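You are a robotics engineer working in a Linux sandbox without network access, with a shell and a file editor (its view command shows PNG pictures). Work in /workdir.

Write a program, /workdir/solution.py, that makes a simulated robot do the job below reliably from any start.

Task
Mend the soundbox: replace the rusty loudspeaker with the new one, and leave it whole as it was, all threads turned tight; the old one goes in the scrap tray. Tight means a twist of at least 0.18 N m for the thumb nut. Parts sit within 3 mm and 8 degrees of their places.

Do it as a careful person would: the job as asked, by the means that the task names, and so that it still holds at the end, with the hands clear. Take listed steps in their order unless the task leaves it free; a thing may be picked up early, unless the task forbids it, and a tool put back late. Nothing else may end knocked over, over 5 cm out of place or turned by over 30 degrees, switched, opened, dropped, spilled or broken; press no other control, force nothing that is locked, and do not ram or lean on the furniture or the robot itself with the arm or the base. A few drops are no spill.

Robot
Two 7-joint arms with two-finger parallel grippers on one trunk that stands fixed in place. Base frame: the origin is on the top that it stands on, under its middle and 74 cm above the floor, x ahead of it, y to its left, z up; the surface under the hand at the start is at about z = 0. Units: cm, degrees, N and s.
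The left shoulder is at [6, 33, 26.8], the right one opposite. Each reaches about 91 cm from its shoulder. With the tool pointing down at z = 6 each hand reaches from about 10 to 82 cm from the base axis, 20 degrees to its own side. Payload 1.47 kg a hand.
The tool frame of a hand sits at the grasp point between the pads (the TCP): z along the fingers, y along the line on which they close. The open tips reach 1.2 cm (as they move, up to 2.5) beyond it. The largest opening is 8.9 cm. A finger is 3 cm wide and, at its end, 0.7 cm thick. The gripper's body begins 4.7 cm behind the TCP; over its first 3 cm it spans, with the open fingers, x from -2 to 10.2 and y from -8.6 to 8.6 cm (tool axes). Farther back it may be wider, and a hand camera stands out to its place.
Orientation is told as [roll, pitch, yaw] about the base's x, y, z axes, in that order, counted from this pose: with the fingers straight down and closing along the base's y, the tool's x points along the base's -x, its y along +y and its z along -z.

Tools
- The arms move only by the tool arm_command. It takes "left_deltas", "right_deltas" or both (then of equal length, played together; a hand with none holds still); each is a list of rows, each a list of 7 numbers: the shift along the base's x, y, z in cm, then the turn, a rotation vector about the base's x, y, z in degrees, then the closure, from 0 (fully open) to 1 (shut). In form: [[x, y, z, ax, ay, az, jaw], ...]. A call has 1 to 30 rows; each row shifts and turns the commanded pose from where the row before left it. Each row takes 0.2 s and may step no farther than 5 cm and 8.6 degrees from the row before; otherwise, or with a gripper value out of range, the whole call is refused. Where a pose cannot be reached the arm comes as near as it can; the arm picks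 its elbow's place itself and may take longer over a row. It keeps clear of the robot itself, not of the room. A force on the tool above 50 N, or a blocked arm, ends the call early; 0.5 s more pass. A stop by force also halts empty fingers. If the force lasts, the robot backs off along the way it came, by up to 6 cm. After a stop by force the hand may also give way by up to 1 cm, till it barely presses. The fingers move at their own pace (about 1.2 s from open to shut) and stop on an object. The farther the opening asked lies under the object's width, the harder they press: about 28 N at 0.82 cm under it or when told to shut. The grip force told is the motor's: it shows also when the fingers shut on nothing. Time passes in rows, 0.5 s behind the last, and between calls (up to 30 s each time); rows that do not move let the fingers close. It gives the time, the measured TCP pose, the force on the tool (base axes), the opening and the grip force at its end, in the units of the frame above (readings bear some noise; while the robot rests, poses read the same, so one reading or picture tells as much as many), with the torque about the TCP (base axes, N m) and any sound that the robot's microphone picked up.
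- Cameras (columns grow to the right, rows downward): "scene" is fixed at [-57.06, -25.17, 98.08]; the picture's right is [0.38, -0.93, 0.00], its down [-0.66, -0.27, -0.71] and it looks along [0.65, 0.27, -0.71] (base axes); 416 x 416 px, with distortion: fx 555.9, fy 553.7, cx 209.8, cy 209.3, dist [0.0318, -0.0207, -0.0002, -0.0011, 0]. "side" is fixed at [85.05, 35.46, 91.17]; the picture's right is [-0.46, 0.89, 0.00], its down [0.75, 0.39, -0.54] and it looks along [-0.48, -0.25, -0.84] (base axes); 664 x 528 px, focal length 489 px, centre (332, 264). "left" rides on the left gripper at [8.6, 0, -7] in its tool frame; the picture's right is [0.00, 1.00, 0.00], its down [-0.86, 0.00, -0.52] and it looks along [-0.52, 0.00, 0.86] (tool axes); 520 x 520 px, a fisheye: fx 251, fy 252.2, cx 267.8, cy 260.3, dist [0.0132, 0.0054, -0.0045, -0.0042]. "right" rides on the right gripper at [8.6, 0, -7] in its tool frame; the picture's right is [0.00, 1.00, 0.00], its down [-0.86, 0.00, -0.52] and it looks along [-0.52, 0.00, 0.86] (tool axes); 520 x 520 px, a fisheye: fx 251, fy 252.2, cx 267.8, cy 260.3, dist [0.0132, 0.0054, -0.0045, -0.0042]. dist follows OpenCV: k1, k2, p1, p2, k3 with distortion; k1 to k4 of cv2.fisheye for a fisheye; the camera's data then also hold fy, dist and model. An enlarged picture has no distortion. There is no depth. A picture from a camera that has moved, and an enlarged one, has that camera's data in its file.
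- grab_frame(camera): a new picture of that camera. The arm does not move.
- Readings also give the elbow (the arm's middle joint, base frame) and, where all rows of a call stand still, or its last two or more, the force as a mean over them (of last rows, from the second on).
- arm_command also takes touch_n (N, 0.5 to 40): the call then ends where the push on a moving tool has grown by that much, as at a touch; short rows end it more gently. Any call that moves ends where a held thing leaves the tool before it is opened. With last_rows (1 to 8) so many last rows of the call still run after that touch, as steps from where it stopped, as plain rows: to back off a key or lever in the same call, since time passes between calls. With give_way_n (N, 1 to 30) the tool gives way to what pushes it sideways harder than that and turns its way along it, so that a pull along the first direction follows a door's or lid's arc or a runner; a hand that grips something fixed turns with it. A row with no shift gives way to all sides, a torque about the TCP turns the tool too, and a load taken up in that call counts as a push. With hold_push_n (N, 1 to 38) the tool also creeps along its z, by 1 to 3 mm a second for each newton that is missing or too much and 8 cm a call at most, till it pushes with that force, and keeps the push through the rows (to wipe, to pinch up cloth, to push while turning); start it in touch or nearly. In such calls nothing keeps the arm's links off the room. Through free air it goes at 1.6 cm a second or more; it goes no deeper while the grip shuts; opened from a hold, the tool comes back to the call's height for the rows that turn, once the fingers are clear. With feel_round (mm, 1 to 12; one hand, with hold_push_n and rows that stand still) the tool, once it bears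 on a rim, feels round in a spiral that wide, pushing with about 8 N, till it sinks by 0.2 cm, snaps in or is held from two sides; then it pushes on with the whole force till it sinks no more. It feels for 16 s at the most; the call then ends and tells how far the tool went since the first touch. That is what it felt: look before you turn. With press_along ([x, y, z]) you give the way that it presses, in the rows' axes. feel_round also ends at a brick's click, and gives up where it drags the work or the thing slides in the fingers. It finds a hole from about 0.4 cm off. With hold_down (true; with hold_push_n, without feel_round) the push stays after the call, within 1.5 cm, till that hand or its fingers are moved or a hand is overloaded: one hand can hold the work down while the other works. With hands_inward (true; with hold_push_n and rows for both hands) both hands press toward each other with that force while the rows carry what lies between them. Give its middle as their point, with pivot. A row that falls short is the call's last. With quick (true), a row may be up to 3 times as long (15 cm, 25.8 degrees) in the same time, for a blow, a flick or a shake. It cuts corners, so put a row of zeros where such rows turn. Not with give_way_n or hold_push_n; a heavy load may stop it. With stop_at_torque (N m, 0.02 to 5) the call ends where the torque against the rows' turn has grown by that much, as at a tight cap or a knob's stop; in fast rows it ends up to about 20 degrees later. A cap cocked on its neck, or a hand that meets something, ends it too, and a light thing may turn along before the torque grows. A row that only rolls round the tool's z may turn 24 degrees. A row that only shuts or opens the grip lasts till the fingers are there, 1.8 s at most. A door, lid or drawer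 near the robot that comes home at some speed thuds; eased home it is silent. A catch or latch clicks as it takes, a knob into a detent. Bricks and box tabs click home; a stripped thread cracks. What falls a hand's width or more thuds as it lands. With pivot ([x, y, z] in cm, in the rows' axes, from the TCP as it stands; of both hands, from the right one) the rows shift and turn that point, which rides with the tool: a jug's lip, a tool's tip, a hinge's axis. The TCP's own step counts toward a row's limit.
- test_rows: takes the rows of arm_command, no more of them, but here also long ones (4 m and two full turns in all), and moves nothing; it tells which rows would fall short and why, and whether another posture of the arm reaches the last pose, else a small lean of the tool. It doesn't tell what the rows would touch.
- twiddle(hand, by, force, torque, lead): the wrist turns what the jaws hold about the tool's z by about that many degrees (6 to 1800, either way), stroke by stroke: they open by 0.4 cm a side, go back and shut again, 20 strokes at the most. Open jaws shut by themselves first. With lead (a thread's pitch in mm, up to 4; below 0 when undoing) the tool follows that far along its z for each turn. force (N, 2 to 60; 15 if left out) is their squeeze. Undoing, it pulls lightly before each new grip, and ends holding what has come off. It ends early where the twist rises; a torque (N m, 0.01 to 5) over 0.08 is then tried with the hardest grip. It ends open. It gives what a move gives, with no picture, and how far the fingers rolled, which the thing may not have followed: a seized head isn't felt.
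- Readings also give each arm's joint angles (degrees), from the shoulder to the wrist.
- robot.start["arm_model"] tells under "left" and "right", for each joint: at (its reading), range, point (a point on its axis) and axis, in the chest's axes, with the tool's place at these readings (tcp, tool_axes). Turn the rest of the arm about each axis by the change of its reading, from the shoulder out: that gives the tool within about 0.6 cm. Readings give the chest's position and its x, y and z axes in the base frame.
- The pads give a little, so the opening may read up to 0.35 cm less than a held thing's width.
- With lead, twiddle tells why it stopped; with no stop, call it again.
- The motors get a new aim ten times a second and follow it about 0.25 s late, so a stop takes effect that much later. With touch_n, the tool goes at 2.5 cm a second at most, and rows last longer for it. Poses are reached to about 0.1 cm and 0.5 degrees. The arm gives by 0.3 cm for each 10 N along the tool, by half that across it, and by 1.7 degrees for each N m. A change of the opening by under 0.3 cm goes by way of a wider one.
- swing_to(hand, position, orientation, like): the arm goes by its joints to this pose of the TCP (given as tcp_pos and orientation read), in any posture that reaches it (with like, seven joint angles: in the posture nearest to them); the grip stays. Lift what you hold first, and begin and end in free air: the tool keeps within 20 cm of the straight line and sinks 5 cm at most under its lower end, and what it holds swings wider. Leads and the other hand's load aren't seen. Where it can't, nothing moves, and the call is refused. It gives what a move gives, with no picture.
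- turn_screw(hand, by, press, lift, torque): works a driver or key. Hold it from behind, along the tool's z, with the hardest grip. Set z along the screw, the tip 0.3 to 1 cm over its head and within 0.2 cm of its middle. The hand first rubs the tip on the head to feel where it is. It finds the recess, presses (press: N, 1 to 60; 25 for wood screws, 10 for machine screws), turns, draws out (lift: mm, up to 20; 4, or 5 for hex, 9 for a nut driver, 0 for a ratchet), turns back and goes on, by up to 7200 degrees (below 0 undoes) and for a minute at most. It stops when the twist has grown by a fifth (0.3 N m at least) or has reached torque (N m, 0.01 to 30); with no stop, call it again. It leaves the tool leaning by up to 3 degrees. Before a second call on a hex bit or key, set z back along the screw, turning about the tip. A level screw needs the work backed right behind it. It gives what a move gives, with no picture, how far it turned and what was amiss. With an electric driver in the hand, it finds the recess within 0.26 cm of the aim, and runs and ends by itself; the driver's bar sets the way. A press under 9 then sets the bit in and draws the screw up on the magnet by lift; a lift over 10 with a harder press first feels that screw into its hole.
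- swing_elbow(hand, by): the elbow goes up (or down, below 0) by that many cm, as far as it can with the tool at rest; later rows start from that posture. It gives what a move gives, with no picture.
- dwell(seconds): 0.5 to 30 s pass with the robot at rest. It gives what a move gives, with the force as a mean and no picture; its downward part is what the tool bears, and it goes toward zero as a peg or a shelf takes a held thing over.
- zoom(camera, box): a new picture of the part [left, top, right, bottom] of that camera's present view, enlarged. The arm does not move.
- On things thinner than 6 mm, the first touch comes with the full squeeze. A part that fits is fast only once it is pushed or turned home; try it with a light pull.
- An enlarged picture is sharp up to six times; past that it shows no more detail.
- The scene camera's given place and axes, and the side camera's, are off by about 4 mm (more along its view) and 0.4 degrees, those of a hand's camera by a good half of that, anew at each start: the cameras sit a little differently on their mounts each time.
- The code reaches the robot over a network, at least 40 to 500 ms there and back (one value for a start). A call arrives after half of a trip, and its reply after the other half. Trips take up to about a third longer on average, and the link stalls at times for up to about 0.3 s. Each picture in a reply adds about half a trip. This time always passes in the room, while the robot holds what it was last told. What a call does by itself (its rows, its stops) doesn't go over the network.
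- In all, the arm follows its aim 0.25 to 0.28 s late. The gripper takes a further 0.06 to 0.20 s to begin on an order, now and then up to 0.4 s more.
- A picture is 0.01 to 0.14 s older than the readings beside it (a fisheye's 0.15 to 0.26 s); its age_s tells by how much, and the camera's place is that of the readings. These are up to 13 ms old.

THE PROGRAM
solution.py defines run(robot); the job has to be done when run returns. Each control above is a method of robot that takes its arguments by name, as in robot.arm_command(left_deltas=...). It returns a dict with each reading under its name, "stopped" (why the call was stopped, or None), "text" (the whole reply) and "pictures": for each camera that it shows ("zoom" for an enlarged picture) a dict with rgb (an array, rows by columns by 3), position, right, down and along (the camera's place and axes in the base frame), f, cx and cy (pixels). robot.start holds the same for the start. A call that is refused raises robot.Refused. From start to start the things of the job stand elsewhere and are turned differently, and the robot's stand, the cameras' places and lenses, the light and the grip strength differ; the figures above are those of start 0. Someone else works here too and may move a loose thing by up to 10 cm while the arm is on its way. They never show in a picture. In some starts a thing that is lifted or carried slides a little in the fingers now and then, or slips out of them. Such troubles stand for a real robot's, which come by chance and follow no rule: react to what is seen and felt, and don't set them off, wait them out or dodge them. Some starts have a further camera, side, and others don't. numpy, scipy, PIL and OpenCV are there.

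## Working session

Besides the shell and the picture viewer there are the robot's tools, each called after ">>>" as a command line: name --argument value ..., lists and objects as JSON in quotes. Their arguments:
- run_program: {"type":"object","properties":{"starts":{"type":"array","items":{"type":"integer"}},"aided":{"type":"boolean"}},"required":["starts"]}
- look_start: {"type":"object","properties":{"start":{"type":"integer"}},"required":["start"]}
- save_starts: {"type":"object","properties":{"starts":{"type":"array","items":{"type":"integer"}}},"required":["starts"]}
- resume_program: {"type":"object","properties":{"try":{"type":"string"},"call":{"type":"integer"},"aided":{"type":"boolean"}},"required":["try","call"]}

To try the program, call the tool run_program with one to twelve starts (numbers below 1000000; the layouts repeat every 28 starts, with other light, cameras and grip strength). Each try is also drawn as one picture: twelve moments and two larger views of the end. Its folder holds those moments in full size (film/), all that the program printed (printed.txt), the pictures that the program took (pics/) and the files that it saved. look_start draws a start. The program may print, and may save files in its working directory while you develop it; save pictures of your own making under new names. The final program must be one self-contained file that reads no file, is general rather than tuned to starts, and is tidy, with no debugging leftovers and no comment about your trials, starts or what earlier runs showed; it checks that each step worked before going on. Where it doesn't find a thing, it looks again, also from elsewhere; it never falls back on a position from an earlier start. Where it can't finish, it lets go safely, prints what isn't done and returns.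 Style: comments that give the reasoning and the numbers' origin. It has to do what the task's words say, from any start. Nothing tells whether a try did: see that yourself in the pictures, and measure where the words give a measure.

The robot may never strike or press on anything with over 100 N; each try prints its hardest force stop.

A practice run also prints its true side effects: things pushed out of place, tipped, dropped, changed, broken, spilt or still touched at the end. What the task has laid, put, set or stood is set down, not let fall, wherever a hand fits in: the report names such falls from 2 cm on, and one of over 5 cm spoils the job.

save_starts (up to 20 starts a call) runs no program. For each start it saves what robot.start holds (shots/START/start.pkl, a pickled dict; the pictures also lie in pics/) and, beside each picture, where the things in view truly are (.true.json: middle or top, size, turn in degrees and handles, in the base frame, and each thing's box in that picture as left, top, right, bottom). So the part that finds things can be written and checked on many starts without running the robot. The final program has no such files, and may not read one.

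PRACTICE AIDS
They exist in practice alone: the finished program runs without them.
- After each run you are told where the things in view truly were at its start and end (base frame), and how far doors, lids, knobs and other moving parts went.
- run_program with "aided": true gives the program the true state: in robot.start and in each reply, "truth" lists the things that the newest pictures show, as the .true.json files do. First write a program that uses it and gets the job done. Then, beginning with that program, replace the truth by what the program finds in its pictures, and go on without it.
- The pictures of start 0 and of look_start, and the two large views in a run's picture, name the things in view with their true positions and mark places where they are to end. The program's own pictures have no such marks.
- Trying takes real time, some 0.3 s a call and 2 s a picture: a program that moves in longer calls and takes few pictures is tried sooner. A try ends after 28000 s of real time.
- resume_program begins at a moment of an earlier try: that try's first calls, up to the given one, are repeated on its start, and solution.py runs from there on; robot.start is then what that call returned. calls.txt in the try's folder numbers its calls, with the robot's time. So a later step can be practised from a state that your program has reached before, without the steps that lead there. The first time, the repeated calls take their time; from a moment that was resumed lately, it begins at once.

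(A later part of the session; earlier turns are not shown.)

```bash
cd /workdir && cat src/a_geo.py src/b_view.py src/z_dbg.py; cat build.py run_drop.py
```

```text
import math
from itertools import product

import cv2
import numpy as np
from scipy import ndimage
from scipy.optimize import least_squares
from scipy.spatial import ConvexHull
from scipy.spatial.transform import Rotation

# ---------------------------------------------------------------------------------------------------------------------
# Poses: 4 x 4 matrices, lengths in cm, angles in degrees
# ---------------------------------------------------------------------------------------------------------------------


def pose(xyz=(0, 0, 0), yaw=0.0):
    """A level pose."""
    return nudge([*xyz, 0, 0, yaw])


def nudge(six):
    """The pose made of a shift and a rotation vector."""
    T = np.eye(4)
    T[:3, :3] = cv2.Rodrigues(np.radians(np.asarray(six[3:], float)))[0]
    T[:3, 3] = six[:3]
    return T


def six_of(T):
    return np.r_[T[:3, 3], Rotation.from_matrix(T[:3, :3]).as_rotvec(degrees=True)]


def apply(T, points):
    return np.asarray(points, float) @ T[:3, :3].T + T[:3, 3]


def yaw_of(T):
    return math.degrees(math.atan2(T[1, 0], T[0, 0]))


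def tilt_of(T):
    return math.degrees(math.acos(min(1.0, T[2, 2])))


def wrap(angle, period=360):
    return (angle + period / 2) % period - period / 2


def heading(angle):
    return np.array([math.cos(math.radians(angle)), math.sin(math.radians(angle))])


inv = np.linalg.inv
norm = np.linalg.norm

# A hand's pose is kept as the robot tells it: level at yaw 0 when the fingers point down and close along y. In these
# axes z runs back from the fingers to the wrist, and the camera is on the -x side (the data sheet's mount, turned).
CAMERA_MOUNT = np.array([[0, 0.8558, 0.5173, -8.6], [1, 0, 0, 0], [0, 0.5173, -0.8558, 7.0], [0, 0, 0, 1]])

# ---------------------------------------------------------------------------------------------------------------------
# Shapes: convex prisms that hide what lies behind them, and the edges by which they are recognised
# ---------------------------------------------------------------------------------------------------------------------

# Steps in (red, green, blue) across an edge.
ANY, LIGHTER, DARKER, REDDER, YELLOWER = (0, 0, 0), (1, 1, 1), (-1, -1, -1), (1, -1, 0), (1, 0, -1.6)


def rectangle(length, width, x=0.0, y=0.0):
    return np.array([[1, -1], [1, 1], [-1, 1], [-1, -1]]) * [length / 2, width / 2] + [x, y]


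def oval(length, width=None, x=0.0, corners=24):
    angles = (np.arange(corners) + 0.5) * 2 * np.pi / corners
    return np.c_[np.cos(angles) * length / 2 + x, np.sin(angles) * (width or length) / 2]


def outward(outline):
    """The outward normals of an anticlockwise outline's sides."""
    sides = np.roll(outline, -1, 0) - outline
    return np.c_[sides[:, 1], -sides[:, 0], np.zeros(len(sides))] / norm(sides, axis=1)[:, None]


class Shape:
    """A thing's solids and edges, in its own axes: x along its length, z up, the origin under its middle."""

    def __init__(self):
        self.solids = []
        self.edges = np.zeros((0, 16))

    def solid(self, outline, low, high, top=1.0, sides=0.0, foot=0.0, shades=(ANY, ANY, ANY)):
        """Adds a prism; top, sides and foot weigh its edges, of which the lower ones count only at its image's border.

        shades are those of its top against the background, of its top against a side, and of a side at its foot.
        """
        normals, up = outward(outline), np.array([0, 0, 1])
        planes = np.c_[normals, -(normals[:, :2] * outline).sum(1)]
        self.solids.append(np.r_[planes, [[0, 0, 1, -high], [0, 0, -1, low]]])
        for i, (corner, after) in enumerate(zip(outline, np.roll(outline, -1, 0))):
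            self.edge([*corner, high], [*after, high], top, up, normals[i], shades[0])
            self.edge([*corner, high], [*after, high], top / 2, up, -normals[i], shades[1])
            self.edge([*corner, low], [*after, low], foot, normals[i], -up, shades[2])
            self.edge([*corner, low], [*corner, high], sides, normals[i], normals[i - 1])
        return self

    def mark(self, outline, z, weight=1.0, shade=ANY):
        """Adds an anticlockwise outline on a face; shade says how its inside differs from what is around it."""
        for corner, after in zip(outline, np.roll(outline, -1, 0)):
            self.edge([*corner, z], [*after, z], weight, [0, 0, 1], [0, 0, 0], shade)
        return self

    def edge(self, start, end, weight, face, other_face, shade=ANY):
        """Adds an edge, which shows when just one of the two faces is turned to the eye."""
        if weight:
            self.edges = np.r_[self.edges, [[*start, *end, *face, *other_face, weight, *shade]]]

    def hides(self, eye, points):
        """Which of the points (own axes) lie behind a solid, seen from the eye."""
        hidden = np.zeros(len(points), bool)
        for planes in self.solids:
            at_eye = planes[:, :3] @ eye + planes[:, 3] + 0.01
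            at_point = points @ planes[:, :3].T + planes[:, 3] + 0.01
            crossing = at_eye / (at_eye - at_point + 1e-12)
            enter = np.where(at_eye > 0, np.where(at_point < 0, crossing, 2), 0).max(1)
            leave = np.where((at_eye <= 0) & (at_point > 0), crossing, 1).min(1)
            hidden |= enter < leave
        return hidden

    def depth(self, points, margin=0.15):
        """How far the deepest of the points (own axes) lies under the top of a solid."""
        depth = 0.0
        for planes in self.solids:
            beyond = points @ planes[:-1, :3].T + planes[:-1, 3]
            depth = max(depth, -beyond[(beyond[:, :-1] < margin).all(1), -1].min(initial=0))
        return depth

    def samples(self, eye, spacing):
        """Points along the edges that face the eye, with their directions, weights and shades."""
        start, end = self.edges[:, :3], self.edges[:, 3:6]
        facing = [((eye - start) * self.edges[:, k:k + 3]).sum(1) > 0 for k in (6, 9)]
        length = norm(end - start, axis=1)
        count = np.where(facing[0] != facing[1], np.maximum(np.round(length / spacing), 1), 0).astype(int)
        which = np.repeat(np.arange(len(count)), count)
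        share = (np.arange(len(which)) - np.repeat(np.cumsum(count) - count, count) + 0.5) / count[which]
        along = (end - start)[which]
        weight = self.edges[which, 12] * np.minimum(length / np.maximum(count, 1) / spacing, 1)[which]
        return start[which] + share[:, None] * along, along / length[which, None], weight, self.edges[which, 13:]


def finger_reach(gap):
    """How far the tips stand beyond the TCP at an opening (measured on the table)."""
    return float(np.interp(gap, [2.7, 3.6, 4.4, 6.2, 8.85], [2.5, 2.47, 2.37, 2.07, 1.24]))


def hand_underside(gap):
    """Points on the lowest faces of the fingers, their links, the gripper's body and the camera (the data sheet's)."""
    tip, half = -finger_reach(gap), gap / 2
    faces = [(-1.5, 1.5, half, half + 0.7, tip), (-1.5, 1.5, half, half + 1.7, tip + 1.7),
             (-2, 2, half, half + 4.2, tip + 3.8), (-2, 2, 0, half + 4.2, 4.7), (2, 10.2, 0, 2.6, 4.7)]
    return np.array([(x, side * y, z) for x0, x1, y0, y1, z in faces for side in (1, -1)
                     for x in -np.linspace(x0, x1, int((x1 - x0) / 0.6) + 2) for y in np.linspace(y0, y1, int((y1 - y0) / 0.6) + 2)])


def hand_shape(gap):
    """What the gripper hides from its own camera, a little oversize."""
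    shape, tip = Shape(), -finger_reach(gap)
    for side, (width, thick, low) in product((1, -1), ((3.3, 1.0, -0.15), (3.0, 1.7, 1.6), (3.8, 4.5, 3.6))):
        shape.solid(rectangle(width, thick, 0, side * (gap / 2 - 0.08 + thick / 2)), tip + low, 8, top=0)
    return shape.solid(rectangle(8, 18, -0.4), 4.3, 9, top=0)

# ---------------------------------------------------------------------------------------------------------------------
# Pictures, and fitting shapes to them
# ---------------------------------------------------------------------------------------------------------------------

# Ranges of log(red / green), log(blue / green) and log(green), each counted from the table's in the same camera, which
# takes out that camera's cast and brightness.
COLOURS = {
    "table": (-0.06, 0.04, -0.055, 0.045, -0.9, 0.8),
    "brown": (0.17, 0.45, -0.19, 0.06, -1.5, -0.1),
    "black": (-0.05, 0.2, -0.2, 0.25, -4, -0.35),
    "steel": (0.03, 0.13, 0.02, 0.16, -0.5, 1.2),
    "brass": (-0.05, 0.55, -4, -0.33, -1.6, 1.2),
    "glare": (-0.05, 0.25, -0.4, 0.16, 0.4, 2),
    "rust": (0.42, 1.3, -0.8, -0.12, -2.2, 0.2),
    "red": (0.55, 2.5, -0.2, 0.25, -2.2, 0.4),
    "tan": (0.14, 0.34, -0.36, -0.12, -0.6, 0.6),
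}


class View:
    """A picture with its camera. screens are the (shape, pose) pairs known to stand in it, such as the own fingers."""

    def __init__(self, picture, table_colour=None):
        self.rgb = np.asarray(picture["rgb"], np.float32)
        self.camera = np.eye(4)
        self.camera[:3] = np.array([picture[k] for k in ("right", "down", "along", "position")]).T
        self.camera[:3, :3] = Rotation.from_matrix(self.camera[:3, :3]).as_matrix()
        self.focal = np.array([picture["f"], picture.get("fy", picture["f"])])
        self.centre = np.array([picture["cx"], picture["cy"]]) - 0.5
        self.fisheye = picture.get("model") == "fisheye"
        self.dist = np.asarray(picture.get("dist", np.zeros(5)), float)
        self.screens = []
        light = np.log(cv2.GaussianBlur(self.rgb, (0, 0), 1) + 6)
        self.tints = np.dstack([light[..., 0] - light[..., 1], light[..., 2] - light[..., 1], light[..., 1]])
        self.table_colour = self.find_table_colour() if table_colour is None else table_colour

    def find_table_colour(self):
        """The table is the greenest of the large surfaces: of the common tints, that with the least red."""
        tints = self.tints[::9, ::9].reshape(-1, 3)
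        tints = tints[(tints[:, 2] > np.log(60)) & (tints[:, 2] < np.log(245))]
        alike = (norm(tints[::4, None, :2] - tints[:, :2], axis=2) < 0.025).mean(1)
        common = tints[::4][alike >= min(0.06, alike.max())]
        colour = common[common[:, 0].argmin()]
        for _ in range(4):
            colour = np.median(tints[norm(tints[:, :2] - colour[:2], axis=1) < 0.03], axis=0)
        return colour

    def shows(self, colours, points):
        """1 at the points where the picture has one of the colours, 0 at those where it hasn't."""
        tints = self.at(self.project(points), self.tints) - self.table_colour
        return np.any([((tints > COLOURS[c][::2]) & (tints < COLOURS[c][1::2])).all(-1) for c in colours.split()], 0)

    @property
    def eye(self):
        return self.camera[:3, 3]

    def project(self, points, camera=None, limit=1.08):
        """The pixels of points in the base frame; far outside the picture beyond the lens's field (limit, radians)."""
        local = apply(inv(self.camera if camera is None else camera), points)
        off_axis = norm(local[..., :2], axis=-1) + 1e-9
        angle = np.arctan2(off_axis, local[..., 2])
        if self.fisheye:
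            radius = angle * np.polyval([*self.dist[::-1], 1], angle ** 2)
        else:
            radius = np.tan(np.minimum(angle, 1.1))
            radius = radius * np.polyval([self.dist[4], self.dist[1], self.dist[0], 1], np.minimum(radius, 0.7) ** 2)
        radius = np.where(angle < limit, radius, 9)
        return local[..., :2] * (radius / off_axis)[..., None] * self.focal + self.centre

    def inside(self, pixels, margin=2):
        return ((pixels >= margin) & (pixels < np.array(self.rgb.shape[1::-1]) - margin)).all(-1)

    def at(self, pixels, image=None):
        """The picture's values (or those of an image of its size) at pixels in an array of any shape."""
        image = self.rgb if image is None else image
        count = pixels.size // 2
        padded = np.zeros((count // 1024 + 1, 1024, 2), np.float32)
        padded.reshape(-1, 2)[:count] = pixels.reshape(-1, 2)
        values = cv2.remap(image, padded, None, cv2.INTER_LINEAR, borderMode=cv2.BORDER_REPLICATE)
        return values.reshape(-1, *image.shape[2:])[:count].reshape(*pixels.shape[:-1], *image.shape[2:])

    def sees(self, points, screens=()):
        seen = self.inside(self.project(points))
        for shape, T in [*self.screens, *screens]:
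            seen[seen] = ~shape.hides(apply(inv(T), self.eye), apply(inv(T), points[seen]))
        return seen

    def scale(self, point):
        """Pixels to the cm at a point."""
        return self.focal[0] / norm(point - self.eye)


class Edges:
    """The points on a shape's edges that a view should show, and where the picture really has an edge near each."""

    def __init__(self, view, shape, T, screens=(), spacing=4.0):
        found = shape.samples(apply(inv(T), view.eye), spacing / view.scale(T[:3, 3]))
        seen = view.sees(apply(T, found[0]), [(shape, T), *screens])
        self.view = view
        self.points, along, self.weight, self.shade = (values[seen] for values in found)
        self.pixels = view.project(apply(T, self.points))
        tangent = view.project(apply(T, self.points + 0.02 * along)) - self.pixels
        self.tangent = tangent / (norm(tangent, axis=1)[:, None] + 1e-9)
        self.normal = self.tangent[:, ::-1] * [-1, 1]

    def strength(self, steps):
        """The size of colour steps; where it is known how the colour changes across an edge, only that part counts."""
        shade = self.shade[:, None] / (norm(self.shade, axis=1)[:, None, None] + 1e-9)
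        return np.where(shade.any(2), (steps * shade).sum(2), norm(steps, axis=2))

    def match(self, reach):
        """Takes for each point the colour step across its edge, within reach pixels, that is both strong and near."""
        steps = np.arange(-reach - 2, reach + 2.01, 0.5)
        grid = (self.pixels[:, None, None] + steps[:, None, None] * self.normal[:, None, None]
                + np.arange(-2, 3)[:, None] * self.tangent[:, None, None])
        patch = self.view.at(grid)
        profile = patch.mean(2)
        slope = (profile[:, 3:] - profile[:, :-3]) / 1.5
        offsets = (steps[3:] + steps[:-3]) / 2
        strength = self.strength(-slope).clip(0)
        # An edge that runs another way changes the picture along ours as well.
        askew = abs(self.strength(patch[:, :, 4] - patch[:, :, 0])) / 4
        askew = (askew[:, 2:-1] + askew[:, 1:-2]) / 2
        left, middle, right = strength[:, :-2], strength[:, 1:-1], strength[:, 2:]
        peak = (middle > left) & (middle >= right) & (middle > 1.5 + 2 * askew[:, 1:-1])
        merit = peak * np.sqrt(middle) * np.exp(-(offsets[1:-1] / reach) ** 2)
        rows, best = np.arange(len(merit)), merit.argmax(1)
        left, middle, right = left[rows, best], middle[rows, best], right[rows, best]
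        self.offset = offsets[1:-1][best] + 0.25 * (right - left) / (2 * middle - left - right + 1e-6)
        self.matched = merit[rows, best] > 0
        self.trust = self.weight * self.matched * np.minimum(middle / 8, 1)
        self.target = self.pixels + self.offset[:, None] * self.normal
        return self

    def misfit(self, T, camera=None):
        return ((self.view.project(apply(T, self.points), camera) - self.target) * self.normal).sum(1)


def fit(views, shape, T, freedom, screens=(), reaches=(8, 5, 3, 2, 2), spacing=4):
    """Moves a shape from the pose T till its edges lie on those of the pictures.

    freedom says how far the pose may be off (x, y, z in cm and three turns in degrees, own axes; 0 locks). Returns the
    pose and the share of the edges that the pictures bear out.
    """
    freedom, change = np.asarray(freedom, float), np.zeros(6)
    for reach in reaches:
        seen = [Edges(view, shape, T @ nudge(change * freedom), screens, spacing) for view in views]
        seen = [edges.match(reach) for edges in seen if len(edges.points) >= 10]
        if not seen:
            return T, 0.0

        def misfit(change):
            return np.concatenate([edges.misfit(T @ nudge(change * freedom)) for edges in seen])

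        base = misfit(change)
        slopes = np.array([(misfit(change + 0.001 * unit) - base) / 0.001 for unit in np.eye(6)]).T
        # Neighbouring points err alike, so that ten of them count as one measurement good to a pixel.
        trust, step = np.concatenate([edges.trust for edges in seen]) / 10, np.zeros(6)
        for width in (reach, reach / 2, reach / 3, reach / 4):
            weight = trust / (1 + ((base + slopes @ step) / width) ** 2) ** 2
            step = -np.linalg.solve(slopes.T * weight @ slopes + np.eye(6), slopes.T * weight @ base + change)
        change = change + step
    # An edge fits if it is within a pixel, plus 0.1 mm for what the shape leaves out.
    good = np.concatenate([edges.matched for edges in seen]) & (abs(base + slopes @ step) < 1 + 0.01 * views[0].scale(T[:3, 3]))
    # Both directions count alike, or a long thing that is off along its length would pass on its long sides alone.
    normal, weight = (np.concatenate([getattr(edges, name) for edges in seen]) for name in ("normal", "weight"))
    borne_out, expected = (np.linalg.det(normal.T * w @ normal + k * np.eye(2)) for w, k in ((weight * good, 0.5), (weight, 1)))
    return T @ nudge(change * freedom), math.sqrt(borne_out / expected)

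#DBGFILE
import json
LOG = []
def log(*a):
    with open("log.txt", "a") as f:
        f.write(" ".join(map(str, a)) + "\n")
def r2(x): return "[" + " ".join(f"{v:.2f}" for v in x) + "]"
def log_call(arm, control, arguments, reply):
    n = arm.name
    extra = {k: v for k, v in arguments.items() if k in ("touch_n", "by", "torque", "feel_round")}
    known = ("stops so far", "stopped", "time", "left", "right", "chest", "head")
    more = [x[:160] for x in reply["text"].split("\n") if not x.startswith(known)]
    log(f"{reply['time']:.0f}", n[0], control[:3], len(arguments.get(n + "_deltas", [])), extra or "", r2(reply[n + "_tcp_pos"]), reply[n + "_orientation"], "F", reply[n + "_wrist_force"],
        "gap", reply[n + "_finger_gap"], "j", round(reply[n + "_joint angles"][2]), round(reply[n + "_joint angles"][6]), (reply["stopped"] or "")[:110], more or "")
def log_test(arm, goals, reply):
    if "every row is in reach" not in reply["text"]:
        log("   cannot", arm.name, r2(goals[-1][:3, 3]), round(arm.polar(goals[-1])[2]), reply["text"][:200].replace("\n", " "))
COUNT = [0]
def log_fit(bench, view, thing, T, edges, colours=0, tag=""):
    COUNT[0] += 1
    log("   fit", COUNT[0], tag, thing.name, r2(T[:3, 3]), f"yaw {yaw_of(T):.1f} tilt {tilt_of(T):.1f} edges {edges:.2f} col {colours:.2f}")
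    im = np.ascontiguousarray(view.rgb[:, :, ::-1]).astype("u1")
    e = Edges(view, thing, T, bench.screens(thing, T))
    if len(e.points):
        e.match(2)
        for p, m, o in zip(e.pixels, e.matched, e.offset):
            cv2.circle(im, (int(p[0] * 8), int(p[1] * 8)), 6, (0, 255, 0) if m and abs(o) < 1.2 else (255, 0, 255), -1, cv2.LINE_AA, 3)
    cv2.putText(im, f"{COUNT[0]} {tag} {thing.name} {edges:.2f} {colours:.2f}", (5, 40), 0, .7, (0, 255, 255), 2)
    cv2.imwrite(f"fit{COUNT[0]:03d}.jpg", im)
    import pickle
    keep = {k: v for k, v in view.__dict__.items() if k not in ("rgb", "tints", "screens")}
    pickle.dump((keep, cv2.imencode(".png", view.rgb.astype("u1"))[1], thing.name, T, bench.arm.gap, bench.held, bench.panel.pose, [(p.name, q) for p, q in bench.built.items()], bench.carried and bench.carried.name), open(f"fit{COUNT[0]:03d}.pkl", "wb"))
import sys,glob,re
final='final' in sys.argv; out=''
for f in sorted(glob.glob('/workdir/src/*.py')):
    s=open(f).read()
    if s.startswith('#DBGFILE') and final: continue
    out+=s.rstrip('\n')+'\n\n\n'
if final: out=''.join(l for l in out.splitlines(True) if '#DBG' not in l)
for a in sys.argv[1:]:
    if a.endswith('.py'): out+=open(a).read()
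out=re.sub(r'\n{4,}','\n\n\n',out).rstrip('\n')+'\n'
open('/workdir/solution.py','w').write(out); compile(out,'solution.py','exec'); print(len(out.splitlines()),'lines')

# ---- practice only: opens the fingers at a random moment of a carry, to exercise the recovery
import random
_play, _run, B = Arm.play, run, []
_init = Mender.__init__
def init(self, robot):
    _init(self, robot); B.append(self); random.seed(int(abs(robot.start["left_tcp_pos"][0]) * 1000) + SEED)
Mender.__init__ = init
def play(self, rows, **options):
    b, rows = B[0] if B else None, np.asarray(rows, float)
    if b and b.carried is not None and self is b.arm and abs(rows).max() > 0.05 and RATE.get(b.carried.name.split()[-1], 0) * len(rows) > random.random():
        k = random.randrange(min(len(rows), 26)); part = b.carried
        if part.corners(self.pose @ b.held)[:, 2].min() + rows[:k, 2].sum() > 3:
            r = np.c_[rows, np.full(len(rows), self.closure)][:k + 4]; r[k:, 6] = 0.3
            if len(r) < k + 4: r = np.r_[r, [[0, 0, 0, 0, 0, 0, 0.3]] * (k + 4 - len(r))]
            z = (self.pose @ b.held)[2, 3] + rows[:k, 2].sum()
            self.call("arm_command", **{self.name + "_deltas": r.tolist()}, **options)
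            self.robot.dwell(seconds=1)
            th = [t for c in ("scene", self.name) for t in self.robot.grab_frame(camera=c)["truth"] if t["name"] == part.name]
            th = sorted(th, key=lambda t: norm(np.array(t["centre"][:2]) - self.pose[:2, 3]))[:1]
            log("DROP", part.name.split()[-1], f"from {z:.0f} v {norm(rows[k, :2]) * 5:.0f} panel", r2(six_of(inv(b.panel.pose) @ self.pose)[:2]), [(t["centre"], t["tilt"]) for t in th])
            _play(self, [[0, 0, 2.5, 0, 0, 0]] * 1); self.closure = 1; _play(self, np.zeros((1, 6)))
            raise Setback("injected")
    return _play(self, rows, **options)
Arm.play = play
SEED = 0
RATE = dict(nut=0.008, cover=0.008, strap=0.008, loudspeaker=0.008)
```

```bash
cd /workdir && python3 build.py && cat summ.py && rm -rf /tmp/src_025 && cp -r src /tmp/src_025
```

```text
1404 lines
import sys,glob,re,numpy as np
for d in sorted(glob.glob(f'runs/{sys.argv[1]}_*'),key=lambda d:int(d.split('start')[1])):
    L=open(d+'/log.txt').read().split('\n'); step='';prev=None;slides=[];low=[];aims=[];jam=0;rolled=[];tot=0;fails=0;j3=0;j7=0;F=0
    for l in L:
        if l.startswith('STEP'): step=l[5:9]+l.split()[-1]; prev=None
        m=re.match(r'\s+held \[(.*)\]',l)
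        if m:
            h=np.array(m[1].split(),float)
            if prev is not None and np.linalg.norm(h[:3]-prev[:3])>.12: slides.append(step+str((h-prev)[[0,2,3,4]].round(1).tolist()).replace(' ',''))
            prev=h
        m=re.match(r'\s+fit (\d+) (held)? ?(.*?) \[.*edges (\S+) col (\S+)',l)
        if m and step[:4]!='find':
            e,c=float(m[4]),float(m[5])
            if e<.62 or (not m[2] and c<.6): fails+=1
            if (.55<e<.7 or (e>.62 and not m[2] and c<.66)): low.append(f"{m[1]}{'H' if m[2] else ''}{m[3].split()[-1][:3]}:{e:.2f}/{c:.2f}")
        if 'AIM' in l: aims.append(l.split()[2][0]+('x' if 'True' in l else ''))
        if 'too hard' in l: jam+=1
        m=re.search(r"'by': 1800.*rolled: (\S+)'",l)
        if m:
            tot+=float(m[1])
            if 'rose to' in l: rolled.append(int(tot)); tot=0
        m=re.search(r' F \[(.*?)\].* j (\S+) (\S+)',l)
        if m:
            F=max(F,np.linalg.norm(np.array(m[1].split(','),float))); j3=max(j3,abs(int(m[2])))
            if 'twi' not in l: j7=max(j7,abs(int(m[3])))
    print(d[5:],'miss',''.join(a[0] for a in aims if 'x' in a),'jam',jam,'rolled',rolled,'badfits',fails,'j3',j3,'j7',j7,f'F{F:.0f}','cannot',sum('cannot' in l for l in L),'slides',*slides,'low',*low[:7])
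```

>>> run_program --starts '[44,45,46,47,48,49,50,51,52,53,54,55]'

```text
start 44: the program ran to its end; ended at 1429 s after 326 calls; force stops 0; side effects: none; picture: runs/025_start44/film.png
truly, at the start (base frame, cm): speaker panel middle [42.1, 7.2, 4.5], turned -135.0 degrees; new loudspeaker middle [58.5, 31.0, 1.6], turned 40.0 degrees; rear cover middle [42.1, 7.2, 5.7], turned -135.0 degrees; thumb nut middle [46.2, 11.4, 8.0], turned -135.0 degrees; thumb nut middle [38.0, 3.0, 8.0], turned -135.0 degrees; pod scrap top [21.3, -7.4, 0.4], turned -144.0 degrees; leaflet middle [56.0, -5.9, 13.3], turned -133.0 degrees; spares board middle [42.4, 33.3, 0.8], turned -107.0 degrees; scrap tray middle [21.3, -7.4, 1.5], turned -144.0 degrees
truly, at the end (base frame, cm): speaker panel middle [41.7, 7.8, 4.5], turned -133.0 degrees; new loudspeaker middle [41.7, 7.8, 4.3], turned -133.0 degrees; clamp strap middle [41.7, 7.9, 6.4], turned -133.0 degrees; rear cover middle [41.7, 7.9, 5.7], turned -133.0 degrees; thumb nut middle [45.7, 12.2, 8.0], turned 176.0 degrees; thumb nut middle [37.7, 3.5, 8.0], turned -71.0 degrees; rusty loudspeaker middle [21.0, -7.6, 2.0], turned 36.0 degrees; pod scrap top [21.3, -7.4, 0.4], turned -144.0 degrees; leaflet middle [56.0, -5.9, 13.3], turned -133.0 degrees; scrap tray middle [21.3, -7.4, 1.5], turned -144.0 degrees; spares board middle [42.4, 33.3, 0.8], turned -107.0 degrees
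The soundbox is mended.

start 45: the program ran to its end; ended at 1521 s after 347 calls; force stops 0; side effects: none; picture: runs/025_start45/film.png
truly, at the start (base frame, cm): speaker panel middle [40.2, 4.5, 4.5], turned -141.0 degrees; new loudspeaker middle [30.4, 18.5, 1.6], turned -134.0 degrees; rear cover middle [40.2, 4.5, 5.7], turned -141.0 degrees; thumb nut middle [44.8, 8.2, 8.0], turned -141.0 degrees; thumb nut middle [35.6, 0.8, 8.0], turned -141.0 degrees; pod scrap top [18.4, -8.1, 0.4], turned -140.0 degrees; leaflet middle [58.0, -5.1, 13.3], turned -135.0 degrees; scrap tray middle [18.4, -8.1, 1.5], turned -140.0 degrees; spares board middle [53.1, 32.2, 0.8], turned -128.0 degrees
truly, at the end (base frame, cm): speaker panel middle [40.0, 5.0, 4.5], turned -139.0 degrees; new loudspeaker middle [40.0, 4.9, 4.3], turned -139.0 degrees; rear cover middle [39.9, 4.9, 5.7], turned -139.0 degrees; thumb nut middle [44.4, 8.9, 8.0], turned -127.0 degrees; thumb nut middle [35.5, 1.1, 8.0], turned 85.0 degrees; rusty loudspeaker middle [18.3, -8.1, 2.0], turned 40.0 degrees; pod scrap top [18.4, -8.1, 0.4], turned -140.0 degrees; leaflet middle [58.0, -5.1, 13.3], turned -135.0 degrees; scrap tray middle [18.4, -8.1, 1.5], turned -140.0 degrees
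The soundbox is mended.

start 46: the program ran to its end; ended at 1385 s after 386 calls; force stops 0; side effects: none; picture: runs/025_start46/film.png
truly, at the start (base frame, cm): speaker panel middle [16.0, -10.3, 4.5], turned -89.0 degrees; new loudspeaker middle [21.4, 15.6, 2.6], turned -91.0 degrees; rear cover middle [16.0, -10.3, 5.7], turned -89.0 degrees; thumb nut middle [15.9, -4.4, 8.0], turned -89.0 degrees; thumb nut middle [16.1, -16.2, 8.0], turned -89.0 degrees; pod scrap top [37.3, -35.2, 0.4], turned -109.0 degrees; leaflet middle [47.8, 6.1, 13.3], turned -96.0 degrees; scrap tray middle [37.3, -35.2, 1.5], turned -109.0 degrees
truly, at the end (base frame, cm): speaker panel middle [15.9, -10.5, 4.5], turned -89.0 degrees; new loudspeaker middle [15.9, -10.6, 4.3], turned -89.0 degrees; rear cover middle [15.8, -10.5, 5.7], turned -89.0 degrees; thumb nut middle [15.8, -4.6, 8.0], turned 160.0 degrees; thumb nut middle [16.0, -16.4, 8.0], turned -77.0 degrees; rusty loudspeaker middle [37.4, -35.2, 2.0], turned -109.0 degrees; pod scrap top [37.3, -35.2, 0.4], turned -109.0 degrees; scrap tray middle [37.3, -35.2, 1.5], turned -109.0 degrees; leaflet middle [47.8, 6.1, 13.3], turned -96.0 degrees
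Trying to fit the clamp strap: the right arm was stopped: stopped in row 3 (right hand): the held thing left the tool; the commanded pose is now the measured one.
The soundbox is mended.

start 47: the program ran to its end; ended at 1330 s after 436 calls; force stops 0; side effects: none; picture: runs/025_start47/film.png
truly, at the start (base frame, cm): speaker panel middle [21.7, 17.0, 4.5], turned -154.0 degrees; new loudspeaker middle [46.4, 29.5, 2.4], turned 98.0 degrees; rear cover middle [21.7, 17.0, 5.7], turned -154.0 degrees; thumb nut middle [27.1, 19.5, 8.0], turned -154.0 degrees; thumb nut middle [16.4, 14.4, 8.0], turned -154.0 degrees; pod scrap top [10.5, -13.1, 0.4], turned -153.0 degrees; leaflet middle [50.9, -3.6, 13.3], turned -139.0 degrees; spares board middle [40.7, 36.0, 0.8], turned -140.0 degrees
truly, at the end (base frame, cm): speaker panel middle [21.7, 17.1, 4.5], turned -155.0 degrees; new loudspeaker middle [21.6, 17.2, 4.3], turned -155.0 degrees; clamp strap middle [21.7, 17.1, 6.4], turned -155.0 degrees; rear cover middle [21.6, 17.2, 5.7], turned -155.0 degrees; thumb nut middle [27.0, 19.6, 8.0], turned 30.0 degrees; thumb nut middle [16.3, 14.6, 8.0], turned -74.0 degrees; rusty loudspeaker middle [12.1, -12.2, 2.0], turned 27.0 degrees; pod scrap top [10.5, -13.1, 0.4], turned -153.0 degrees; scrap tray middle [10.5, -13.1, 1.5], turned -153.0 degrees; leaflet middle [50.9, -3.6, 13.3], turned -139.0 degrees; spares board middle [40.7, 36.0, 0.8], turned -140.0 degrees
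Trying to fit the thumb nut: the thumb nut does not go down to its seat.
The soundbox is mended.

start 48: the program ran to its end; ended at 546 s after 251 calls; force stops 0; side effects: none; picture: runs/025_start48/film.png
truly, at the start (base frame, cm): speaker panel middle [15.4, -11.9, 4.5], turned -94.0 degrees; new loudspeaker middle [15.7, 19.6, 2.5], turned -169.0 degrees; rear cover middle [15.4, -11.9, 5.7], turned -94.0 degrees; thumb nut middle [15.8, -6.0, 8.0], turned -94.0 degrees; thumb nut middle [15.0, -17.8, 8.0], turned -94.0 degrees; pod scrap top [22.0, -47.4, 0.4], turned -60.0 degrees; leaflet middle [39.5, -3.7, 13.3], turned -84.0 degrees; scrap tray middle [22.0, -47.4, 1.5], turned -60.0 degrees; spares board middle [11.9, 12.6, 0.8], turned -104.0 degrees
truly, at the end (base frame, cm): speaker panel middle [15.2, -12.3, 4.5], turned -94.0 degrees; new loudspeaker middle [15.7, 19.6, 2.5], turned -169.0 degrees; rear cover middle [15.2, -12.3, 5.8], turned -94.0 degrees; thumb nut middle [-7.9, -13.9, 0.8], turned -54.0 degrees; thumb nut middle [-13.9, -8.0, 0.8], turned -14.0 degrees; pod scrap top [22.0, -47.4, 0.4], turned -60.0 degrees; leaflet middle [39.5, -3.7, 13.3], turned -84.0 degrees; spares board middle [11.9, 12.6, 0.8], turned -104.0 degrees
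Trying to take off the thumb nut: the thumb nut did not come off.
Trying to take off the rear cover: the place is out of reach.
Trying to take off the rear cover: the place is out of reach.
Trying to take off the rear cover: the place is out of reach.
Trying to take off the rear cover: the place is out of reach.
Trying to take off the rear cover: the place is out of reach.
Trying to take off the rear cover: the place is out of reach.
Trying to take off the rear cover: the place is out of reach.
Trying to take off the rear cover: the place is out of reach.
Not done: take off the rear cover; take off the clamp strap; scrap the rusty loudspeaker; fit the new loudspeaker; fit the clamp strap; fit the rear cover; fit the thumb nut; fit the thumb nut.

start 49: the program ran to its end; ended at 1282 s after 396 calls; force stops 0; side effects: none; picture: runs/025_start49/film.png
truly, at the start (base frame, cm): speaker panel middle [37.1, 16.8, 4.5], turned -88.0 degrees; new loudspeaker middle [59.4, 40.5, 2.5], turned 178.0 degrees; rear cover middle [37.1, 16.8, 5.7], turned -88.0 degrees; thumb nut middle [36.8, 22.7, 8.0], turned -88.0 degrees; thumb nut middle [37.3, 10.9, 8.0], turned -88.0 degrees; pod scrap top [16.2, -8.0, 0.4], turned -137.0 degrees; leaflet middle [54.0, -6.1, 13.3], turned -135.0 degrees; spares board middle [50.5, 37.1, 0.8], turned -145.0 degrees; scrap tray middle [16.2, -8.0, 1.5], turned -137.0 degrees
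truly, at the end (base frame, cm): speaker panel middle [36.8, 16.8, 4.5], turned -89.0 degrees; new loudspeaker middle [36.8, 16.7, 4.3], turned -89.0 degrees; clamp strap middle [36.8, 16.7, 6.4], turned -89.0 degrees; rear cover middle [36.7, 16.8, 5.7], turned -89.0 degrees; thumb nut middle [36.7, 22.7, 8.0], turned 17.0 degrees; thumb nut middle [36.9, 10.9, 8.0], turned 130.0 degrees; rusty loudspeaker middle [16.4, -7.9, 2.0], turned -137.0 degrees; pod scrap top [16.2, -8.0, 0.4], turned -137.0 degrees; spares board middle [50.5, 37.1, 0.8], turned -145.0 degrees; leaflet middle [54.0, -6.1, 13.3], turned -135.0 degrees
Trying to take off the clamp strap: something is in the way under the clamp strap.
Trying to scrap the rusty loudspeaker: the left arm was stopped: stopped in row 3 (left hand): the held thing left the tool; the commanded pose is now the measured one.
The soundbox is mended.

start 50: the program ran to its end; ended at 1253 s after 333 calls; force stops 0; side effects: none; picture: runs/025_start50/film.png
truly, at the start (base frame, cm): speaker panel middle [48.8, 13.4, 4.5], turned -126.0 degrees; new loudspeaker middle [52.6, 39.4, 2.4], turned -35.0 degrees; rear cover middle [48.8, 13.4, 5.7], turned -126.0 degrees; thumb nut middle [52.2, 18.2, 8.0], turned -126.0 degrees; thumb nut middle [45.3, 8.6, 8.0], turned -126.0 degrees; pod scrap top [24.1, -5.8, 0.4], turned -166.0 degrees; spares board middle [50.4, 40.5, 0.8], turned -133.0 degrees; leaflet middle [54.9, -8.1, 13.3], turned -135.0 degrees; scrap tray middle [24.1, -5.8, 1.5], turned -166.0 degrees
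truly, at the end (base frame, cm): speaker panel middle [48.5, 13.5, 4.5], turned -126.0 degrees; new loudspeaker middle [48.5, 13.5, 4.3], turned -126.0 degrees; clamp strap middle [48.5, 13.5, 6.4], turned -126.0 degrees; rear cover middle [48.5, 13.5, 5.7], turned -126.0 degrees; thumb nut middle [51.9, 18.3, 8.0], turned 91.0 degrees; thumb nut middle [45.0, 8.8, 8.0], turned -145.0 degrees; rusty loudspeaker middle [24.3, -5.8, 2.0], turned -166.0 degrees; pod scrap top [24.1, -5.8, 0.4], turned -166.0 degrees; leaflet middle [54.9, -8.1, 13.3], turned -135.0 degrees; scrap tray middle [24.1, -5.8, 1.5], turned -166.0 degrees; spares board middle [50.4, 40.5, 0.8], turned -133.0 degrees
The soundbox is mended.

start 51: the program ran to its end; ended at 1226 s after 328 calls; force stops 0; side effects: none; picture: runs/025_start51/film.png
truly, at the start (base frame, cm): speaker panel middle [37.2, 9.0, 4.5], turned -153.0 degrees; new loudspeaker middle [54.4, 29.2, 1.6], turned 6.0 degrees; rear cover middle [37.2, 9.0, 5.7], turned -153.0 degrees; thumb nut middle [42.5, 11.7, 8.0], turned -153.0 degrees; thumb nut middle [32.0, 6.3, 8.0], turned -153.0 degrees; pod scrap top [18.3, -8.6, 0.4], turned -139.0 degrees; leaflet middle [54.6, -7.3, 13.3], turned -133.0 degrees; spares board middle [52.4, 41.1, 0.8], turned -140.0 degrees; scrap tray middle [18.3, -8.6, 1.5], turned -139.0 degrees
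truly, at the end (base frame, cm): speaker panel middle [37.1, 9.1, 4.5], turned -153.0 degrees; new loudspeaker middle [37.2, 9.1, 4.3], turned -153.0 degrees; clamp strap middle [37.1, 9.0, 6.4], turned -153.0 degrees; rear cover middle [37.1, 9.1, 5.7], turned -153.0 degrees; thumb nut middle [42.4, 11.8, 8.0], turned -61.0 degrees; thumb nut middle [31.9, 6.4, 8.0], turned 84.0 degrees; rusty loudspeaker middle [18.5, -8.4, 2.0], turned 41.0 degrees; pod scrap top [18.3, -8.6, 0.4], turned -139.0 degrees; leaflet middle [54.6, -7.3, 13.3], turned -133.0 degrees; scrap tray middle [18.3, -8.6, 1.5], turned -139.0 degrees
The soundbox is mended.

start 52: the program ran to its end; ended at 1263 s after 372 calls; force stops 0; side effects: none; picture: runs/025_start52/film.png
truly, at the start (base frame, cm): speaker panel middle [31.5, 9.1, 4.5], turned -108.0 degrees; new loudspeaker middle [46.8, 25.2, 1.6], turned 67.0 degrees; rear cover middle [31.5, 9.1, 5.7], turned -108.0 degrees; thumb nut middle [33.3, 14.7, 8.0], turned -108.0 degrees; thumb nut middle [29.7, 3.5, 8.0], turned -108.0 degrees; pod scrap top [8.3, -12.4, 0.4], turned -147.0 degrees; leaflet middle [49.3, -5.2, 13.3], turned -136.0 degrees; spares board middle [44.3, 41.3, 0.8], turned -129.0 degrees; scrap tray middle [8.3, -12.4, 1.5], turned -147.0 degrees
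truly, at the end (base frame, cm): speaker panel middle [31.3, 9.2, 4.5], turned -107.0 degrees; new loudspeaker middle [31.4, 9.2, 4.3], turned -107.0 degrees; clamp strap middle [31.3, 9.2, 6.4], turned -107.0 degrees; rear cover middle [31.2, 9.2, 5.7], turned -107.0 degrees; thumb nut middle [33.0, 14.9, 8.0], turned -174.0 degrees; thumb nut middle [29.6, 3.6, 8.0], turned 45.0 degrees; rusty loudspeaker middle [8.0, -12.6, 2.0], turned -150.0 degrees; pod scrap top [8.3, -12.4, 0.4], turned -147.0 degrees; leaflet middle [49.3, -5.2, 13.3], turned -136.0 degrees; spares board middle [44.3, 41.3, 0.8], turned -129.0 degrees
Trying to fit the thumb nut: the panel is not where it was.
The soundbox is mended.

start 53: the program ran to its end; ended at 1399 s after 411 calls; force stops 0; side effects: none; picture: runs/025_start53/film.png
truly, at the start (base frame, cm): speaker panel middle [35.3, 15.6, 4.5], turned -143.0 degrees; new loudspeaker middle [54.0, 36.7, 3.2], turned 60.0 degrees; rear cover middle [35.3, 15.6, 5.7], turned -143.0 degrees; thumb nut middle [40.0, 19.1, 8.0], turned -143.0 degrees; thumb nut middle [30.5, 12.1, 8.0], turned -143.0 degrees; pod scrap top [16.0, -11.9, 0.4], turned -167.0 degrees; leaflet middle [61.1, 5.2, 13.3], turned -147.0 degrees; spares board middle [50.4, 33.8, 0.8], turned -100.0 degrees
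truly, at the end (base frame, cm): speaker panel middle [35.2, 15.7, 4.5], turned -143.0 degrees; new loudspeaker middle [35.1, 15.6, 4.3], turned -143.0 degrees; clamp strap middle [35.1, 15.6, 6.4], turned -143.0 degrees; rear cover middle [35.2, 15.7, 5.7], turned -144.0 degrees; thumb nut middle [39.9, 19.2, 8.0], turned -78.0 degrees; thumb nut middle [30.4, 12.2, 8.0], turned 74.0 degrees; rusty loudspeaker middle [16.8, -11.7, 2.0], turned 13.0 degrees; pod scrap top [16.0, -11.9, 0.4], turned -167.0 degrees; leaflet middle [61.1, 5.2, 13.3], turned -147.0 degrees; spares board middle [50.4, 33.8, 0.8], turned -100.0 degrees; scrap tray middle [16.0, -11.9, 1.5], turned -167.0 degrees
The soundbox is mended.

start 54: the program ran to its end; ended at 1307 s after 340 calls; force stops 0; side effects: none; picture: runs/025_start54/film.png
truly, at the start (base frame, cm): speaker panel middle [30.8, 13.1, 4.5], turned -170.0 degrees; new loudspeaker middle [44.8, 42.7, 2.7], turned 146.0 degrees; rear cover middle [30.8, 13.1, 5.7], turned -170.0 degrees; thumb nut middle [36.6, 14.1, 8.0], turned -170.0 degrees; thumb nut middle [25.0, 12.1, 8.0], turned -170.0 degrees; pod scrap top [10.4, -9.7, 0.4], turned -126.0 degrees; leaflet middle [49.0, -5.6, 13.3], turned -132.0 degrees; scrap tray middle [10.4, -9.7, 1.5], turned -126.0 degrees
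truly, at the end (base frame, cm): speaker panel middle [30.7, 13.3, 4.5], turned -170.0 degrees; new loudspeaker middle [30.6, 13.2, 4.3], turned -169.0 degrees; clamp strap middle [30.6, 13.3, 6.4], turned -170.0 degrees; rear cover middle [30.6, 13.2, 5.7], turned -170.0 degrees; thumb nut middle [36.5, 14.3, 8.0], turned -96.0 degrees; thumb nut middle [24.9, 12.2, 8.0], turned 55.0 degrees; rusty loudspeaker middle [10.3, -9.8, 2.0], turned 54.0 degrees; pod scrap top [10.4, -9.7, 0.4], turned -126.0 degrees; leaflet middle [49.0, -5.6, 13.3], turned -132.0 degrees; scrap tray middle [10.4, -9.7, 1.5], turned -126.0 degrees; spares board middle [41.9, 36.5, 0.8], turned -121.0 degrees
The soundbox is mended.

start 55: the program ran to its end; ended at 1250 s after 344 calls; force stops 0; side effects: none; picture: runs/025_start55/film.png
truly, at the start (base frame, cm): speaker panel middle [30.4, 20.7, 4.5], turned -102.0 degrees; new loudspeaker middle [56.4, 31.6, 2.6], turned 139.0 degrees; rear cover middle [30.4, 20.7, 5.7], turned -102.0 degrees; thumb nut middle [31.7, 26.4, 8.0], turned -102.0 degrees; thumb nut middle [29.2, 14.9, 8.0], turned -102.0 degrees; pod scrap top [18.8, -8.0, 0.4], turned -143.0 degrees; leaflet middle [54.1, -7.9, 13.3], turned -136.0 degrees; scrap tray middle [18.8, -8.0, 1.5], turned -143.0 degrees; spares board middle [54.8, 38.8, 0.8], turned -141.0 degrees
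truly, at the end (base frame, cm): speaker panel middle [30.4, 20.7, 4.5], turned -102.0 degrees; new loudspeaker middle [30.4, 20.7, 4.3], turned -102.0 degrees; clamp strap middle [30.4, 20.7, 6.4], turned -102.0 degrees; rear cover middle [30.3, 20.6, 5.7], turned -102.0 degrees; thumb nut middle [31.6, 26.5, 8.0], turned -82.0 degrees; thumb nut middle [29.1, 14.9, 8.0], turned 138.0 degrees; rusty loudspeaker middle [18.5, -8.2, 2.0], turned -143.0 degrees; pod scrap top [18.8, -8.0, 0.4], turned -143.0 degrees; spares board middle [54.8, 38.8, 0.8], turned -141.0 degrees; leaflet middle [54.1, -7.9, 13.3], turned -136.0 degrees
The soundbox is mended.
```

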